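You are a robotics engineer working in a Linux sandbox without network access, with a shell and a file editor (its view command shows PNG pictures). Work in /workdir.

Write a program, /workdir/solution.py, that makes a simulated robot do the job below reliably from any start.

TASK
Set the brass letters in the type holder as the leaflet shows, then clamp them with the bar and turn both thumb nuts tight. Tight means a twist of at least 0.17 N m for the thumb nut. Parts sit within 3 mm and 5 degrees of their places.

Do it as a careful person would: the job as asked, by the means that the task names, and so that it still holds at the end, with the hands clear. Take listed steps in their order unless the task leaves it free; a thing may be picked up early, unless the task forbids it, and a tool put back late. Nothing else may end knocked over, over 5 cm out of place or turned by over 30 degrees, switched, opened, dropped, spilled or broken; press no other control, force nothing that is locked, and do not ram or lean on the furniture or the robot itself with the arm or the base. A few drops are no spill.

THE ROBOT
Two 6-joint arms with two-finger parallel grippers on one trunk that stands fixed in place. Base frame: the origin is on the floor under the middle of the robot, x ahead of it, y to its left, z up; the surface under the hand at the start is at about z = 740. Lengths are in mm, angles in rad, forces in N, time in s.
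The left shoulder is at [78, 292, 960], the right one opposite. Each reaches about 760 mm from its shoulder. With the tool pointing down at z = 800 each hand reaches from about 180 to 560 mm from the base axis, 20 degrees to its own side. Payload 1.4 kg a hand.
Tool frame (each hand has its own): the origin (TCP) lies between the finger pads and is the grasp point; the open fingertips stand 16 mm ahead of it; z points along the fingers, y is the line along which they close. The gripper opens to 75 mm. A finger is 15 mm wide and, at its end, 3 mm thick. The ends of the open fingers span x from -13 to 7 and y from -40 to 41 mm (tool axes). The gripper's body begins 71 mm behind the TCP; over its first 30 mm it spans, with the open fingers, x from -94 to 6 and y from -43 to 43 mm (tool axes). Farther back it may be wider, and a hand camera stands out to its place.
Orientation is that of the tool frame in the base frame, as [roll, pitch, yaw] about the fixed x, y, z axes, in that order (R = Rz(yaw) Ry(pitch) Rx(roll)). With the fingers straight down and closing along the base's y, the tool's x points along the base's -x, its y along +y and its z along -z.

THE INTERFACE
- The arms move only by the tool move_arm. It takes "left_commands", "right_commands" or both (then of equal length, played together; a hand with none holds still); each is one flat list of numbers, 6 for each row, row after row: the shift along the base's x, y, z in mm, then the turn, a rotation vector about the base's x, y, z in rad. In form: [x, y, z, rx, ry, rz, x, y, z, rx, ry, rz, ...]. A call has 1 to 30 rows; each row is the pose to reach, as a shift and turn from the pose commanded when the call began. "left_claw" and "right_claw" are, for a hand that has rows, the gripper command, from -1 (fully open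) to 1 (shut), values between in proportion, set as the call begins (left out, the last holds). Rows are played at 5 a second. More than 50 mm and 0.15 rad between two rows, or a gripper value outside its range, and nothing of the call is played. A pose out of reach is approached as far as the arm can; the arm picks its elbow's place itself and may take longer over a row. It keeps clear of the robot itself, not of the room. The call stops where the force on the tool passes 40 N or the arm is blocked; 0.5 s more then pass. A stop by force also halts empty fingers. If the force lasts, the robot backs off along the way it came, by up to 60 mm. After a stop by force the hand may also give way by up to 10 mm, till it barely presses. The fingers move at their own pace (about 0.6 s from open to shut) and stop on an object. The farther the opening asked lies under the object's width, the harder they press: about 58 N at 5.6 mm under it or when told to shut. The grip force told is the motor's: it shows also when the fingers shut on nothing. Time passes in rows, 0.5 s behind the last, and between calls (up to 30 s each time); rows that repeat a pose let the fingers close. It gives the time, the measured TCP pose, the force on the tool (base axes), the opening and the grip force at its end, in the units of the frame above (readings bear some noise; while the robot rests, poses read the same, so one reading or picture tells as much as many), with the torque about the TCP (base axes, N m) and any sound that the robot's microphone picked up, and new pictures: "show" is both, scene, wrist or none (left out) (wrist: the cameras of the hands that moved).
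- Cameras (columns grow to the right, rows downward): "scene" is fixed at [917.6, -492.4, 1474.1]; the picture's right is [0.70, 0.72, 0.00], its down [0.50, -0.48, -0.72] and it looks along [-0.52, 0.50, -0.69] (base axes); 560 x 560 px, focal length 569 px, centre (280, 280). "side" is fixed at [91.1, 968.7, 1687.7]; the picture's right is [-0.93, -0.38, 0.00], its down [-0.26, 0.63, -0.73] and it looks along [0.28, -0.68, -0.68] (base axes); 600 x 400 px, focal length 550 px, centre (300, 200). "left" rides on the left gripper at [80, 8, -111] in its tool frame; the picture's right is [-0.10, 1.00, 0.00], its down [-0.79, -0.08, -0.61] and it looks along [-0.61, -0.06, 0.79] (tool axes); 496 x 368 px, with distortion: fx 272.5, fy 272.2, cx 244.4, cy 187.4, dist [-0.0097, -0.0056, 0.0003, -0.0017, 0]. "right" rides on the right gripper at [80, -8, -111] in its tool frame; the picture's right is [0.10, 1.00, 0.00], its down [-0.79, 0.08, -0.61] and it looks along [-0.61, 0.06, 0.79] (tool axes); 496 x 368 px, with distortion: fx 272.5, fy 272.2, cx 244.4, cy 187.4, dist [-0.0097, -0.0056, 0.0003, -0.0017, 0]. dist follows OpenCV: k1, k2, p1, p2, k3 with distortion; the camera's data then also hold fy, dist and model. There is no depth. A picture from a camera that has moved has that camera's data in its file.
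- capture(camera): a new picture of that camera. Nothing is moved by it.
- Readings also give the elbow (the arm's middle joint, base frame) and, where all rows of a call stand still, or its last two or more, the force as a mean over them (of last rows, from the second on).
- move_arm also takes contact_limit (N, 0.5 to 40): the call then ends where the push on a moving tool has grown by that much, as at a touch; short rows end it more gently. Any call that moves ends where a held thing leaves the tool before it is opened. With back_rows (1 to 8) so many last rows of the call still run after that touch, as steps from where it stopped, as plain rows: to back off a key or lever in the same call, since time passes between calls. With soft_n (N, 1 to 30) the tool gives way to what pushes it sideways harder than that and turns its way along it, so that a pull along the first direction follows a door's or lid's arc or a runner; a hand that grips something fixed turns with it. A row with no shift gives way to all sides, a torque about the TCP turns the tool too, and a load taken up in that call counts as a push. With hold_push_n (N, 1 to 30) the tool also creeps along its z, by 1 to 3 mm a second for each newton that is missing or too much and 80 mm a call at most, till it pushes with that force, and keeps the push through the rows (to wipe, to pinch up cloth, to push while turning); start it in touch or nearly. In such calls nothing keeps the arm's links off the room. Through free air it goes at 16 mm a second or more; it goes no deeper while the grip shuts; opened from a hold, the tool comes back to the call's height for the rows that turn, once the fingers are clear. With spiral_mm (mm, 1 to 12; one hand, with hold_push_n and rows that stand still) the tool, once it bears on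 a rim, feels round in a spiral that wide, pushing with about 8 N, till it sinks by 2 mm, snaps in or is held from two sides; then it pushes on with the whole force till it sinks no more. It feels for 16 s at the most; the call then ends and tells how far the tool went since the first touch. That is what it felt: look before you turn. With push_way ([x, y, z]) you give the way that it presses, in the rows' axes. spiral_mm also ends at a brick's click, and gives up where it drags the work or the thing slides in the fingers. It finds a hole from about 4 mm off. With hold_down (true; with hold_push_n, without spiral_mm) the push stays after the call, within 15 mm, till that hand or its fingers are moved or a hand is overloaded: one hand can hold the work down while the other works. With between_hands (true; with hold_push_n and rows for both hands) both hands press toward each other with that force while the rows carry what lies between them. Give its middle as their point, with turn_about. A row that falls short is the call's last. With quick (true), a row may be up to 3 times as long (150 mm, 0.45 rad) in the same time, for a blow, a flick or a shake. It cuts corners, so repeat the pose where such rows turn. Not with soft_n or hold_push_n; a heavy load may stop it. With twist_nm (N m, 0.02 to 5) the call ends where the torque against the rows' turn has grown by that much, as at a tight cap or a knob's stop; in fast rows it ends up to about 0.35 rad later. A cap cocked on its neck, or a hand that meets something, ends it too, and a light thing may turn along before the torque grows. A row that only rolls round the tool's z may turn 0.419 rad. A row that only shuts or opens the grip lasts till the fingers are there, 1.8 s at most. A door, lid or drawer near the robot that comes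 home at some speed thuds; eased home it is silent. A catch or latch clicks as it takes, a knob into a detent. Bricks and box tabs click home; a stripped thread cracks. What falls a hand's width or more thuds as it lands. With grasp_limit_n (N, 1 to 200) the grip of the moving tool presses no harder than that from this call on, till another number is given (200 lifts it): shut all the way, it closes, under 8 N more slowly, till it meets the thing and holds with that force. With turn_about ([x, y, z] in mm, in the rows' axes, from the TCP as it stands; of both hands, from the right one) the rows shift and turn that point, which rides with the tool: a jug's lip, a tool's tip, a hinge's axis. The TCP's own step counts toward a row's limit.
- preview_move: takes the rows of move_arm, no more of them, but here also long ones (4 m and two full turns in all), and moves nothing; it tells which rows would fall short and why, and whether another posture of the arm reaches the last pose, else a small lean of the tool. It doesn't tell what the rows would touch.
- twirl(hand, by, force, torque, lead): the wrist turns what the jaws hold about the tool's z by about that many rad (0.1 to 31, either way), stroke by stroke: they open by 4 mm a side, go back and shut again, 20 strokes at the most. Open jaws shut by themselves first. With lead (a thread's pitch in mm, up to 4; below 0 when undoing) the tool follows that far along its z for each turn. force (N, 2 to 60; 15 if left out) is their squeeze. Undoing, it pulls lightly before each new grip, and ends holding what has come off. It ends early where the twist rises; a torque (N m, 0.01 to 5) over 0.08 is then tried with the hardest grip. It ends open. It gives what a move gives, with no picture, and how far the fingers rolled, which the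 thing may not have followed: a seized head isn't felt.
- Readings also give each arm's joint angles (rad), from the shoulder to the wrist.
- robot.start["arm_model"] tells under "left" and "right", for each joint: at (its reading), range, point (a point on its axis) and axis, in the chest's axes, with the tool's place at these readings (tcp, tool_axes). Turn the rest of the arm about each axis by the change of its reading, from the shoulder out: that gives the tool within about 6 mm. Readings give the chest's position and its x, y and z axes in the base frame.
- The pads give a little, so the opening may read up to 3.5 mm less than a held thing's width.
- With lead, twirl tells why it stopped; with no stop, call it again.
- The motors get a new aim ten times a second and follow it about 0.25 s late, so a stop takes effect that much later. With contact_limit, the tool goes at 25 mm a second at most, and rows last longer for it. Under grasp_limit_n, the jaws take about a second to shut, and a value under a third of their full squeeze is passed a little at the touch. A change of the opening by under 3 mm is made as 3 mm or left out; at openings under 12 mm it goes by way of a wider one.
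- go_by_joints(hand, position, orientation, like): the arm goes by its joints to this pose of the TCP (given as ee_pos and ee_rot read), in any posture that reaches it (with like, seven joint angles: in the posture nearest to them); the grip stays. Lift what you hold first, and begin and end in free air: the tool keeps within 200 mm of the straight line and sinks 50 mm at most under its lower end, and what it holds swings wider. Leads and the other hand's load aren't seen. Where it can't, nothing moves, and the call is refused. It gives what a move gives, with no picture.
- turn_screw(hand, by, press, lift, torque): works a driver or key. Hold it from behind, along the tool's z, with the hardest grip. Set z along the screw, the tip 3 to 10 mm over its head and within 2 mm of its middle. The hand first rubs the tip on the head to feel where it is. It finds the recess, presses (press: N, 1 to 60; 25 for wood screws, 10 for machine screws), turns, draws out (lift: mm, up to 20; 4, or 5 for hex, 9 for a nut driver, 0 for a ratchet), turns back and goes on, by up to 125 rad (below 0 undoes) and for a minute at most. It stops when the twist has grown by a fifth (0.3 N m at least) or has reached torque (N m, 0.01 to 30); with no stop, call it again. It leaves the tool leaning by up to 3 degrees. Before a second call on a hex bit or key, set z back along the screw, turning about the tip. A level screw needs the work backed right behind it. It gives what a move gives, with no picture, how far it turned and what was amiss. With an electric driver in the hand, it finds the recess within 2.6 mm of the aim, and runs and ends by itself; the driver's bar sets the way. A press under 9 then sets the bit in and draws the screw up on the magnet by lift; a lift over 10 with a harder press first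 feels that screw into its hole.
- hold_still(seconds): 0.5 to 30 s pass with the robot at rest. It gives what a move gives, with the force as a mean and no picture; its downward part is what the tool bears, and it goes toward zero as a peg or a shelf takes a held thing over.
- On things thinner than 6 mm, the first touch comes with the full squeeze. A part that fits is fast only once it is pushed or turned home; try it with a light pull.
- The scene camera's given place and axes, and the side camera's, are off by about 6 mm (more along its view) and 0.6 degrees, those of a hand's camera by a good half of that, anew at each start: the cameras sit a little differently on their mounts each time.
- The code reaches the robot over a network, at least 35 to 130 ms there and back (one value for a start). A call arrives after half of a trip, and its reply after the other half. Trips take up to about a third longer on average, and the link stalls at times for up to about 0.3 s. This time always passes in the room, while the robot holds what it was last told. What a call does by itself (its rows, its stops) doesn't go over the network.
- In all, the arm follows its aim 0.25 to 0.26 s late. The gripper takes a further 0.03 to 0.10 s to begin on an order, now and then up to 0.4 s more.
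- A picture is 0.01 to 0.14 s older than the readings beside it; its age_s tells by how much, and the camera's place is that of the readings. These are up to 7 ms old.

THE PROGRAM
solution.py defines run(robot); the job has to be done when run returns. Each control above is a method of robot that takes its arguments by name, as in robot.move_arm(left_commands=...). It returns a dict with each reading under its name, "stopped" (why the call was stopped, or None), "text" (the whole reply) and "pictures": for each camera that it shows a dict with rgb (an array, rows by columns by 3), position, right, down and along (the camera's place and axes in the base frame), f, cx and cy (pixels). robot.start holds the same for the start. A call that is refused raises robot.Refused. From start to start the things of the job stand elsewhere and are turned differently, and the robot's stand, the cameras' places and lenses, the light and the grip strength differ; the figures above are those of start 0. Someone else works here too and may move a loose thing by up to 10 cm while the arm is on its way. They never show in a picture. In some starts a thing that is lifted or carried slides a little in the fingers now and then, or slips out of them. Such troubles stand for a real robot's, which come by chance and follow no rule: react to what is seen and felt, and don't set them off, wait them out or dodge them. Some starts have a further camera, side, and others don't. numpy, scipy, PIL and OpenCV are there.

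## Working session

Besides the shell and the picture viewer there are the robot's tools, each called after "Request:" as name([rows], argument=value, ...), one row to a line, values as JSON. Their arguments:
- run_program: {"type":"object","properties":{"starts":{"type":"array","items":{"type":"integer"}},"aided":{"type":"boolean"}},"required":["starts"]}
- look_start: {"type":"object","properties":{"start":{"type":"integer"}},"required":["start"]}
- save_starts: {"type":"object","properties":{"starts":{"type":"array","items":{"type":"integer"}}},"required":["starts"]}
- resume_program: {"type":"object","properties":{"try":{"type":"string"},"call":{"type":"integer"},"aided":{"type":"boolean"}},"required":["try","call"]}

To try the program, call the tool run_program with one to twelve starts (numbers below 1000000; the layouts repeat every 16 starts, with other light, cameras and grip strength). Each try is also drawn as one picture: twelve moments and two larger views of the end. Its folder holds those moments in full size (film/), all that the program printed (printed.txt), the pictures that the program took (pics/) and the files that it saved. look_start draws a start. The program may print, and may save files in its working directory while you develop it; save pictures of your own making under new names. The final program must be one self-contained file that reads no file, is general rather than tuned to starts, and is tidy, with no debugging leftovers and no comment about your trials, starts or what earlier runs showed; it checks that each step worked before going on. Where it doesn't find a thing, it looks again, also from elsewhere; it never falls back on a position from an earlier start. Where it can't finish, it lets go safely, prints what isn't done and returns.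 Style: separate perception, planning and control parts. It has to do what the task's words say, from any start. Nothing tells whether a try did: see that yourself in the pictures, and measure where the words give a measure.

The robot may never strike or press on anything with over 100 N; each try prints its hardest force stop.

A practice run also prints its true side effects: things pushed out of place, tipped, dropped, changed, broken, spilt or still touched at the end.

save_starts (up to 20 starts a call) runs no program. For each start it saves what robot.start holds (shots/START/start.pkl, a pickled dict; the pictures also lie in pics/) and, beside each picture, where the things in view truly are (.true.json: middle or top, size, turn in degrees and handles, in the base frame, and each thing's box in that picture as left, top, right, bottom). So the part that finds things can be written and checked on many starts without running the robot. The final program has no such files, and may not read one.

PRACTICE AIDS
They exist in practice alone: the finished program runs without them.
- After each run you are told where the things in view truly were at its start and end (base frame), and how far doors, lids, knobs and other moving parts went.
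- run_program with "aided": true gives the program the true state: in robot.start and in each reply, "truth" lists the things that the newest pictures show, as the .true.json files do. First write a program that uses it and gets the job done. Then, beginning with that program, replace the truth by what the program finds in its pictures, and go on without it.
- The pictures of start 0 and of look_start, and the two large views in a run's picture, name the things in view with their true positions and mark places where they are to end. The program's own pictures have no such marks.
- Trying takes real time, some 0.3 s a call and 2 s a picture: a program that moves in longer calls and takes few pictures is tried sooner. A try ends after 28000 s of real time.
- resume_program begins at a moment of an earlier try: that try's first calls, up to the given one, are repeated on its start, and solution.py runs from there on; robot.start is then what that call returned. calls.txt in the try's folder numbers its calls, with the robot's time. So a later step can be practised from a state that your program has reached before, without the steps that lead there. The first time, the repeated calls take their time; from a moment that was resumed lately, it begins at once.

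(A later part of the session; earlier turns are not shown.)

```bash
cd /workdir && ls && wc -l src/*.py && cat src/10_base.py src/20_kit.py src/25_shape.py
```

```text
__pycache__
build.sh
colours.pkl
dev
e1.py
e2.py
f1.py
f2.py
f3.py
f4.py
f5.py
f6.py
f7.py
fit1.pkl
fit1.py
fit2.py
fit3.pkl
fit3.py
fit4.py
g1.pkl
g1.py
g2.pkl
g2.py
g3.pkl
g3.py
g4.py
mkds.py
mont.py
o1.txt
o2.txt
pics
runs
shots
solution.py
src
start0
t1.py
t10.py
t11.py
t12.py
t13.py
t14.py
t2.py
t3.py
t4.py
t5.py
t6.py
t7.py
t8.py
t9.py
truth.py
v1.py
v2.py
v3.py
  157 src/10_base.py
   97 src/20_kit.py
  102 src/25_shape.py
  363 src/30_view.py
  174 src/35_fit.py
  248 src/45_world.py
   72 src/50_space.py
   52 src/55_route.py
  133 src/70_hand.py
  117 src/80_skills.py
 1515 total
"""Sets the brass letters in the type holder, lays the clamp bar and tightens both thumb nuts.

Parts: geometry and knowledge of the kit, perception, planning, control, and the job itself.
Lengths are in mm, angles in rad, forces in N. Poses are 4 x 4 matrices in the base frame.
"""
from collections import Counter
from copy import copy
from dataclasses import dataclass, field
from functools import lru_cache

import cv2
import numpy as np
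from scipy.ndimage import map_coordinates
from scipy.spatial.transform import Rotation

# ======================================================================================
# Geometry
# ======================================================================================

DEG = np.pi / 180
X, Y, Z = np.eye(3)


def pose(at=(0, 0, 0), turn=(0, 0, 0)):
    """Pose (or a stack of poses) from a position and a rotation vector."""
    at, turn = np.broadcast_arrays(np.asarray(at, float), np.asarray(turn, float))
    out = np.zeros(at.shape[:-1] + (4, 4))
    out[..., :3, :3] = Rotation.from_rotvec(turn.reshape(-1, 3).copy()).as_matrix().reshape(at.shape + (3,))
    out[..., :3, 3] = at
    out[..., 3, 3] = 1
    return out


def spin(axis, angle):
    return pose(turn=np.multiply.outer(angle, axis))


def inv(a):
    return np.linalg.inv(a)


def carry(a, points):
    """Points of a frame, given in the frame in which its pose is given."""
    points = np.asarray(points, float)
    moved = points @ np.swapaxes(a[..., :3, :3], -1, -2)
    return moved + (a[..., None, :3, 3] if points.ndim > 1 else a[..., :3, 3])


def nudge(a, step):
    """Shift a pose by step[:3] and turn it about its own origin by step[3:] (outer axes)."""
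    step = np.asarray(step, float)
    out = pose(turn=step[..., 3:]) @ a
    out[..., :3, 3] = a[..., :3, 3] + step[..., :3]
    return out


def shifted(a, shift):
    return pose(shift) @ a


def gap(a, b):
    """The step that nudges pose b onto pose a."""
    turn = a[..., :3, :3] @ np.swapaxes(b[..., :3, :3], -1, -2)
    vector = Rotation.from_matrix(turn.reshape(-1, 3, 3)).as_rotvec().reshape(turn.shape[:-1])
    return np.concatenate([a[..., :3, 3] - b[..., :3, 3], vector], -1)


def norm(v):
    return np.linalg.norm(v, axis=-1)


def unit(v):
    return v / (norm(v)[..., None] + 1e-12)


def heading(v):
    return np.arctan2(v[..., 1], v[..., 0])


def grid(*axes):
    return np.stack(np.meshgrid(*axes, indexing="ij"), -1).reshape(-1, len(axes)).astype(float)


def lever(offset):
    """Matrices that give the motion of points at these offsets for a step of their body."""
    offset = np.asarray(offset, float)
    turned = np.swapaxes(np.cross(np.eye(3), offset[..., None, :]), -1, -2)
    return np.concatenate([np.broadcast_to(np.eye(3), turned.shape), turned], -1)


def pointing_down(at, yaw=0.0, pitch=0.0):
    """A tool pose: fingers down, turned by yaw, then leaning away from the camera by pitch."""
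    return pose(at) @ spin(Z, yaw) @ spin(Y, np.pi - np.asarray(pitch))


class Chain:
    """Kinematics of one arm: a turning base, three links in a plane and a two-axis wrist."""

    LINKS = np.array([[20.0, 0, 0], [0, 0, 264], [-60, 0, 245], [0, 0, 74]])
    TOOL = np.array([44.1, 0, 166.3])
    MASSES = np.array([0.7, 1.2, 0.95, 0.85, 0.4])  # kg at shoulder, elbow, wrist, its centre, tool

    def __init__(self, start, side):
        model = start["arm_model"][side]
        chest = np.array(start["chest position"], float)
        self.base = chest + [*model["point"][0][:2], model["point"][1][2]]
        self.limits = np.array(model["range"], float)[[0, 1, 3, 4, 5, 6]]
        self.limits[0] = -2.2, 2.2
        self.limits[4] -= np.pi / 2

    def frames(self, q):
        """Tool pose, and a point on the axis and the axis of each joint."""
        q = np.asarray(q, float)
        frame = pose(self.base) @ spin(Z, q[..., 0])
        points, axes = [frame[..., :3, 3]], [frame[..., :3, 2]]
        for joint, (link, axis) in enumerate(zip([*self.LINKS, 0 * Z], [Y, Y, Y, X, Z]), 1):
            frame = frame @ pose(link, np.multiply.outer(q[..., joint], axis))
            points.append(frame[..., :3, 3])
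            axes.append(frame[..., :3, :3] @ axis)
        return frame @ pose(self.TOOL), np.stack(points, -2), np.stack(axes, -2)

    def tool(self, q):
        return self.frames(q)[0]

    def mechanics(self, q):
        """Tool pose, Jacobian, and the torques (N m) that the arm's weight puts on its joints."""
        tool, points, axes = self.frames(q)
        reach = tool[..., None, :3, 3] - points
        jacobian = np.swapaxes(np.concatenate([np.cross(axes, reach), axes], -1), -1, -2)
        spots = np.concatenate([points[..., 1:5, :], carry(tool, [[-35, 0, -85]])], -2)
        arms = np.cross(axes[..., None, :], spots[..., None, :, :] - points[..., None, :])[..., 2]
        borne = np.arange(5) >= np.array([0, 0, 1, 2, 3, 4])[:, None]
        return tool, jacobian, -0.00981 * (arms * borne) @ self.MASSES

    def joints(self, tool):
        """Joint angles for tool poses; NaN where the arm is too short."""
        wrist = carry(tool, -self.TOOL) - self.base
        q1 = heading(wrist)
        rest = (spin(Z, -q1) @ tool)[..., :3, :3]
        pitch = np.arctan2(rest[..., 0, 2], rest[..., 2, 2]) % (2 * np.pi)
        q5 = -np.arcsin(np.clip(rest[..., 1, 2], -1, 1))
        q6 = np.arctan2(rest[..., 1, 0], rest[..., 1, 1])
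        links = self.LINKS[:, 2] + 1j * self.LINKS[:, 0]
        span = wrist[..., 2] + 1j * norm(wrist[..., :2]) - links[0] - links[3] * np.exp(1j * pitch)
        upper, fore = abs(links[1]), abs(links[2])
        cosine = (abs(span) ** 2 - upper ** 2 - fore ** 2) / (2 * upper * fore)
        bend = np.arccos(np.where(abs(cosine) < 1, cosine, np.nan))
        q2 = np.angle(span) - np.angle(upper + fore * np.exp(1j * bend))
        q3 = bend - np.angle(links[2])
        return np.stack([q1, q2, q3, pitch - q2 - q3, q5, q6], -1)

    def slack(self, q):
        """How far the joints are from their stops and the elbow from being stretched."""
        room = np.minimum(q - self.limits[:, 0], self.limits[:, 1] - q).min(-1)
        return np.nan_to_num(room, nan=-1.0)


# ======================================================================================
# What is known of the hand, the kit and the leaflet
# ======================================================================================

SIDES = ("left", "right")
OPEN = 75.0
TIP = 16.0  # the fingertips stand this far ahead of the TCP
TABLE, FELT = 740.0, 748.0

# The holder's frame lies under its middle; x points from the red stripe to the far slot.
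HOLDER_HALF = (43.0, 135.0)
FLOOR, RAIL, SPINE, STUD_TOP = 6.0, 16.0, 17.0, 37.0
SLOT_INNER, SLOT_OUTER = 8.5, 32.3
STRIPE = (-40.7, -34.5, 125.5)
STUD_Y = 115.0
FELT_HALF, TRAY_BORDER = (139.0, 104.0), 6.0

# The leaflet: each word runs from -y to +y in its slot, glyph tops toward +x.
ROWS = (("ORRAVEL", 1, 70.2), ("ATELIER", -1, 63.8))  # word, side of the spine, half length

# Kinds of edges: the change of colour on going outward across them.
DARK, LIGHT, BLUE, RED, BRASS, STEEL = range(6)
EDGE_COLOURS = np.array([[1 / 3, 1 / 3, 1 / 3], [-1 / 3, -1 / 3, -1 / 3], [0.5, 0, -0.5], [-0.5, 0.5, 0]], np.float32)


@dataclass
class Outline:
    """Points on the edges of a body, each with the edge's direction, outward side and kind."""

    points: np.ndarray
    along: np.ndarray
    outward: np.ndarray
    kind: np.ndarray

    @staticmethod
    def of(edges, spacing):
        rows = []
        for a, b, outward, kind in edges:
            a, b = np.array(a, float), np.array(b, float)
            count = max(1, int(norm(b - a) / spacing))
            for t in (np.arange(count) + 0.75) / (count + 0.5):
                rows.append([*(a + t * (b - a)), *unit(b - a), *outward, kind])
        rows = np.array(rows).reshape(-1, 10)
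        return Outline(rows[:, :3], rows[:, 3:6], rows[:, 6:9], rows[:, 9].astype(int))

    def at(self, place):
        turn = place[:3, :3].T
        return Outline(carry(place, self.points), self.along @ turn, self.outward @ turn, self.kind)

    def __getitem__(self, keep):
        return Outline(self.points[keep], self.along[keep], self.outward[keep], self.kind[keep])


def rectangle(x0, x1, half_y, z, kind):
    return [((x0, -half_y, z), (x0, half_y, z), -X, kind), ((x1, -half_y, z), (x1, half_y, z), X, kind),
            ((x0, -half_y, z), (x1, -half_y, z), -Y, kind), ((x0, half_y, z), (x1, half_y, z), Y, kind)]


def holder_outline():
    edges = rectangle(*STRIPE, RAIL, RED)
    x, y = HOLDER_HALF
    for _, s, half in ROWS:
        inner, outer = s * SLOT_INNER, s * SLOT_OUTER
        edges.append(((s * x, -y, RAIL), (s * x, y, RAIL), s * X, DARK))
        edges.append(((outer, -half, RAIL), (outer, half, RAIL), -s * X, LIGHT))
        edges.append(((inner, -half, SPINE), (inner, half, SPINE), s * X, LIGHT))
        for end in (1, -1):
            edges.append(((inner, end * y, RAIL), (s * x, end * y, RAIL), end * Y, DARK))
            edges.append(((inner, end * half, RAIL), (outer, end * half, RAIL), -end * Y, LIGHT))
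    return Outline.of(edges, 4.0)


TRAY_OUTLINE = Outline.of(rectangle(-FELT_HALF[0], *FELT_HALF, FELT - TABLE, BLUE), 6.0)
FIXTURE_OUTLINES = (holder_outline(), TRAY_OUTLINE, TRAY_OUTLINE)  # holder, left tray, right tray


def finger_outline(opening):
    """The edges of both fingertips that the hand's own camera sees against the background."""
    edges, y = [], opening / 2
    for s in (1, -1):
        edges += [((7, s * (y + 2.55), 14.5), (7, s * (y + 5.17), 0), s * Y, DARK),
                  ((5, s * (y + 0.23), 15.5), (-7, s * (y + 0.4), 15.5), -s * Y, DARK),
                  ((5.8, s * (y + 0.5), TIP), (5.8, s * (y + 1.3), TIP), X, DARK),
                  ((5.8, s * (y + 0.9), TIP), (5.8, s * (y + 1.7), TIP), X, DARK)]
    return Outline.of(edges, 1.0)


def hand_solids(opening):
    """Convex pieces that cover what the hand hides from its camera (tool frame)."""
    solids = [grid([-96, 8], [-45, 45], [-69, -101])]
    for s in (1, -1):
        y = opening / 2
        for levels in (((16, -7, 3), (-6, -22, 8)), ((-6, -22, 8), (-45, -58, 20)), ((-45, -58, 20), (-76, -96, 32))):
            solids.append(np.vstack([grid([7, x], [s * y, s * (y + thick)], [z]) for z, x, thick in levels]))
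    return solids


# A block's frame lies under the middle of its foot; x points to the glyph's top, z to its face.
WIDTHS = dict(A=21.0, E=18.0, F=17.0, I=13.0, L=17.0, O=21.0, P=19.0, R=20.0, T=19.0, V=22.0)
FOOT_DEPTH, FOOT_HEIGHT, BODY_DEPTH, BODY_HEIGHT, TYPE_HEIGHT = 22.0, 9.0, 18.0, 29.5, 31.0
NUT_RADIUS, NUT_HEIGHT, NUT_BORE = 12.0, 10.0, 2.8
BAR_HALF, BAR_HEIGHT, BAR_BORE = (10.5, 130.0), 8.0, 3.6

# The glyphs as they stand on the blocks, mirrored: strokes (left, right, bottom, top, slant) ...
STROKES = dict(
    A=[(-7.8, -3.7, -7, 7, 6), (6.1, 7.7, -7, 7, -6), (-8.5, -1.5, -7, -5.8, 0), (3.6, 8.4, -7, -5.8, 0),
       (-2.5, 4.5, -2.4, -1.1, 0)],
    E=[(1.5, 5.4, -7, 7, 0), (-5.8, 7.1, 5.6, 7, 0), (-6.5, 7.1, -7, -5.6, 0), (-3, 1.6, -0.6, 0.8, 0),
       (-3.8, -2.5, -2.1, 2.2, 0), (-5.9, -4.5, 3.3, 7, 0), (-6.6, -4.8, -7, -3, -0.7)],
    F=[(0.7, 4.5, -7, 7, 0), (-6.2, 6.2, 5.6, 7, 0), (-1.6, 6.2, -7, -5.7, 0), (-3.2, 1.4, -1.1, 0.3, 0),
       (-4.3, -2.8, -2.7, 1.9, 0), (-6.2, -4.7, 3.3, 7, 0)],
    I=[(-2.3, 2.3, -7, 7, 0), (-4.7, 4.7, 5.8, 7, 0), (-4.7, 4.7, -7, -5.8, 0)],
    L=[(1.4, 5, -7, 7, 0), (-0.6, 6.6, 5.8, 7, 0), (-6, 6.6, -7, -5.6, 0), (-5.7, -4.1, -7, -2.9, -0.9)],
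    O=[],
    P=[(1.3, 5.6, -7, 7, 0), (-0.6, 7.4, 5.7, 7, 0), (-1.3, 7.4, -7, -5.7, 0), (-0.6, 2.9, -1.4, 0, 0)],
    R=[(2.6, 6.4, -7, 7, 0), (0, 8, 5.6, 7, 0), (0.9, 8, -7, -5.8, 0), (-7.3, -3.2, -7, -0.7, 4.7),
       (-8, -4, -7, -5.8, 0), (0, 3, -1.2, 0.2, 0)],
    T=[(-2, 2, -7, 7, 0), (-7.8, 7.8, 5.6, 7, 0), (-4.4, 4.4, -7, -5.8, 0), (-7.8, -6.2, 3, 7, 0), (6.2, 7.8, 3, 7, 0)],
    V=[(-0.9, 1.1, -7, 7, -7), (-1.5, 2.9, -3.8, 7, 5.4), (-0.9, 1.3, -7, -3.8, 1.6), (-8.9, -3.9, 5.8, 7, 0),
       (1.9, 8.9, 5.8, 7, 0)])
# ... and bowls (middle, outer radii, inner radii, right end).
BOWLS = dict(O=((0, 0), (8.9, 7), (4.6, 5.8), 9), P=((-0.6, 2.8), (6.9, 4.2), (2.3, 2.9), 0),
             R=((0.3, 2.8), (5.9, 4.2), (2, 2.7), 0.6))


GRAIN, SHEET = 0.25, 56  # faces are drawn with cells this size, this many to each side
CELL = 3 * GRAIN  # and are compared with pictures on a grid this fine


@lru_cache(maxsize=None)
def ink(kind):
    """The bright parts of a face, drawn over its x and y."""
    fine = (np.arange(5 * (2 * SHEET + 1)) - 5 * SHEET - 2) * GRAIN / 5
    v, u = np.meshgrid(fine, -fine, indexing="ij")
    bright = np.hypot(u, v) > NUT_BORE if kind == "nut" else np.zeros(u.shape, bool)
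    for left, right, bottom, top, slant in STROKES.get(kind, ()):
        across = u - slant * (v - bottom) / (top - bottom)
        bright |= (across > left) & (across < right) & (v > bottom) & (v < top)
    if kind in BOWLS:
        middle, outer, inner, end = BOWLS[kind]
        offset = np.dstack([u, v]) - middle
        bright |= (norm(offset / outer) < 1) & (norm(offset / inner) > 1) & (u < end)
    return cv2.resize(bright.astype(np.float32), (2 * SHEET + 1,) * 2, interpolation=cv2.INTER_AREA)


class Shape:
    """A prism: a counter-clockwise profile in a frame's x-y plane, drawn out along its z."""

    def __init__(self, profile, frame, low, high, boxes, convex=False):
        self.boxes = [(np.array(a, float), np.array(b, float)) for a, b in boxes]
        ring = np.c_[profile, np.zeros(len(profile))]
        ahead, before = np.roll(ring, -1, 0), np.roll(ring, 1, 0)
        rows = []
        for point, following, previous in zip(ring, ahead, before):
            normal, last = np.cross(unit(following - point), Z), np.cross(unit(point - previous), Z)
            edges = [(point + z * Z, following + z * Z, normal, s * Z) for z, s in ((low, -1), (high, 1))]
            if np.cross(last, normal)[2] > 0:
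                edges.append((point + low * Z, point + high * Z, last, normal))
            for a, b, first, second in edges:
                count = max(1, int(norm(b - a) / 2))
                rows += [[a + t * (b - a), unit(b - a), first, second] for t in (np.arange(count) + 0.7) / (count + 0.4)]
        self.points, self.along, self.first, self.second = np.moveaxis(np.array(rows) @ frame[:3, :3].T, 1, 0)
        self.corners = carry(frame, np.vstack([ring + low * Z, ring + high * Z]))
        self.pieces = [self.corners] if convex else [grid(*zip(a, b)) for a, b in self.boxes]
        self.middle = (self.corners.min(0) + self.corners.max(0)) / 2


def block_shape(width):
    foot, body, y = FOOT_DEPTH / 2, BODY_DEPTH / 2, width / 2
    half = [(foot, 0), (foot, FOOT_HEIGHT), (body, FOOT_HEIGHT), (body, BODY_HEIGHT)]
    boxes = [((-foot, -y, 0), (foot, y, FOOT_HEIGHT)), ((-body, -y, 0), (body, y, BODY_HEIGHT))]
    return Shape(half + [(-x, z) for x, z in half[::-1]], spin(X, np.pi / 2), -y, y, boxes)


def round_shape(radius, height):
    angles = np.arange(20) * np.pi / 10
    spans = [(radius * np.cos(a), radius * np.sin(a)) for a in np.array([22, 45, 68]) * DEG]
    boxes = [((-x, -y, 0), (x, y, height)) for x, y in np.multiply(spans, 1.07)]
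    return Shape(radius * np.c_[np.cos(angles), np.sin(angles)], np.eye(4), 0, height, boxes, convex=True)


SHAPES = {letter: block_shape(width) for letter, width in WIDTHS.items()}
SHAPES["nut"] = round_shape(NUT_RADIUS, NUT_HEIGHT)
SHAPES["lump"] = round_shape(19.0, 26.0)  # brass that is not yet known for what it is
SHAPES["bar"] = Shape(np.multiply([(1, -1), (1, 1), (-1, 1), (-1, -1)], BAR_HALF), np.eye(4), 0, BAR_HEIGHT,
                      [((-BAR_HALF[0], -BAR_HALF[1], 0), (*BAR_HALF, BAR_HEIGHT))])


LEAN = np.pi / 2 + np.arctan((FOOT_DEPTH - BODY_DEPTH) / 2 / (BODY_HEIGHT - FOOT_HEIGHT))
RESTS = pose(turn=[0 * X, np.pi / 2 * X, -np.pi / 2 * X, LEAN * Y, -LEAN * Y, np.pi * X])  # upright, lying, on its face


def resting(kind, turn, at, ground):
    """The pose of a part that is turned like this, has its middle over a point and touches the ground."""
    low = carry(turn, SHAPES[kind].corners)[..., 2].min(-1)
    shift = np.asarray(at, float) * (1, 1, 0) - carry(turn, SHAPES[kind].middle) * (1, 1, 0)
    return shifted(turn, shift + np.multiply.outer(ground - low, Z))
```

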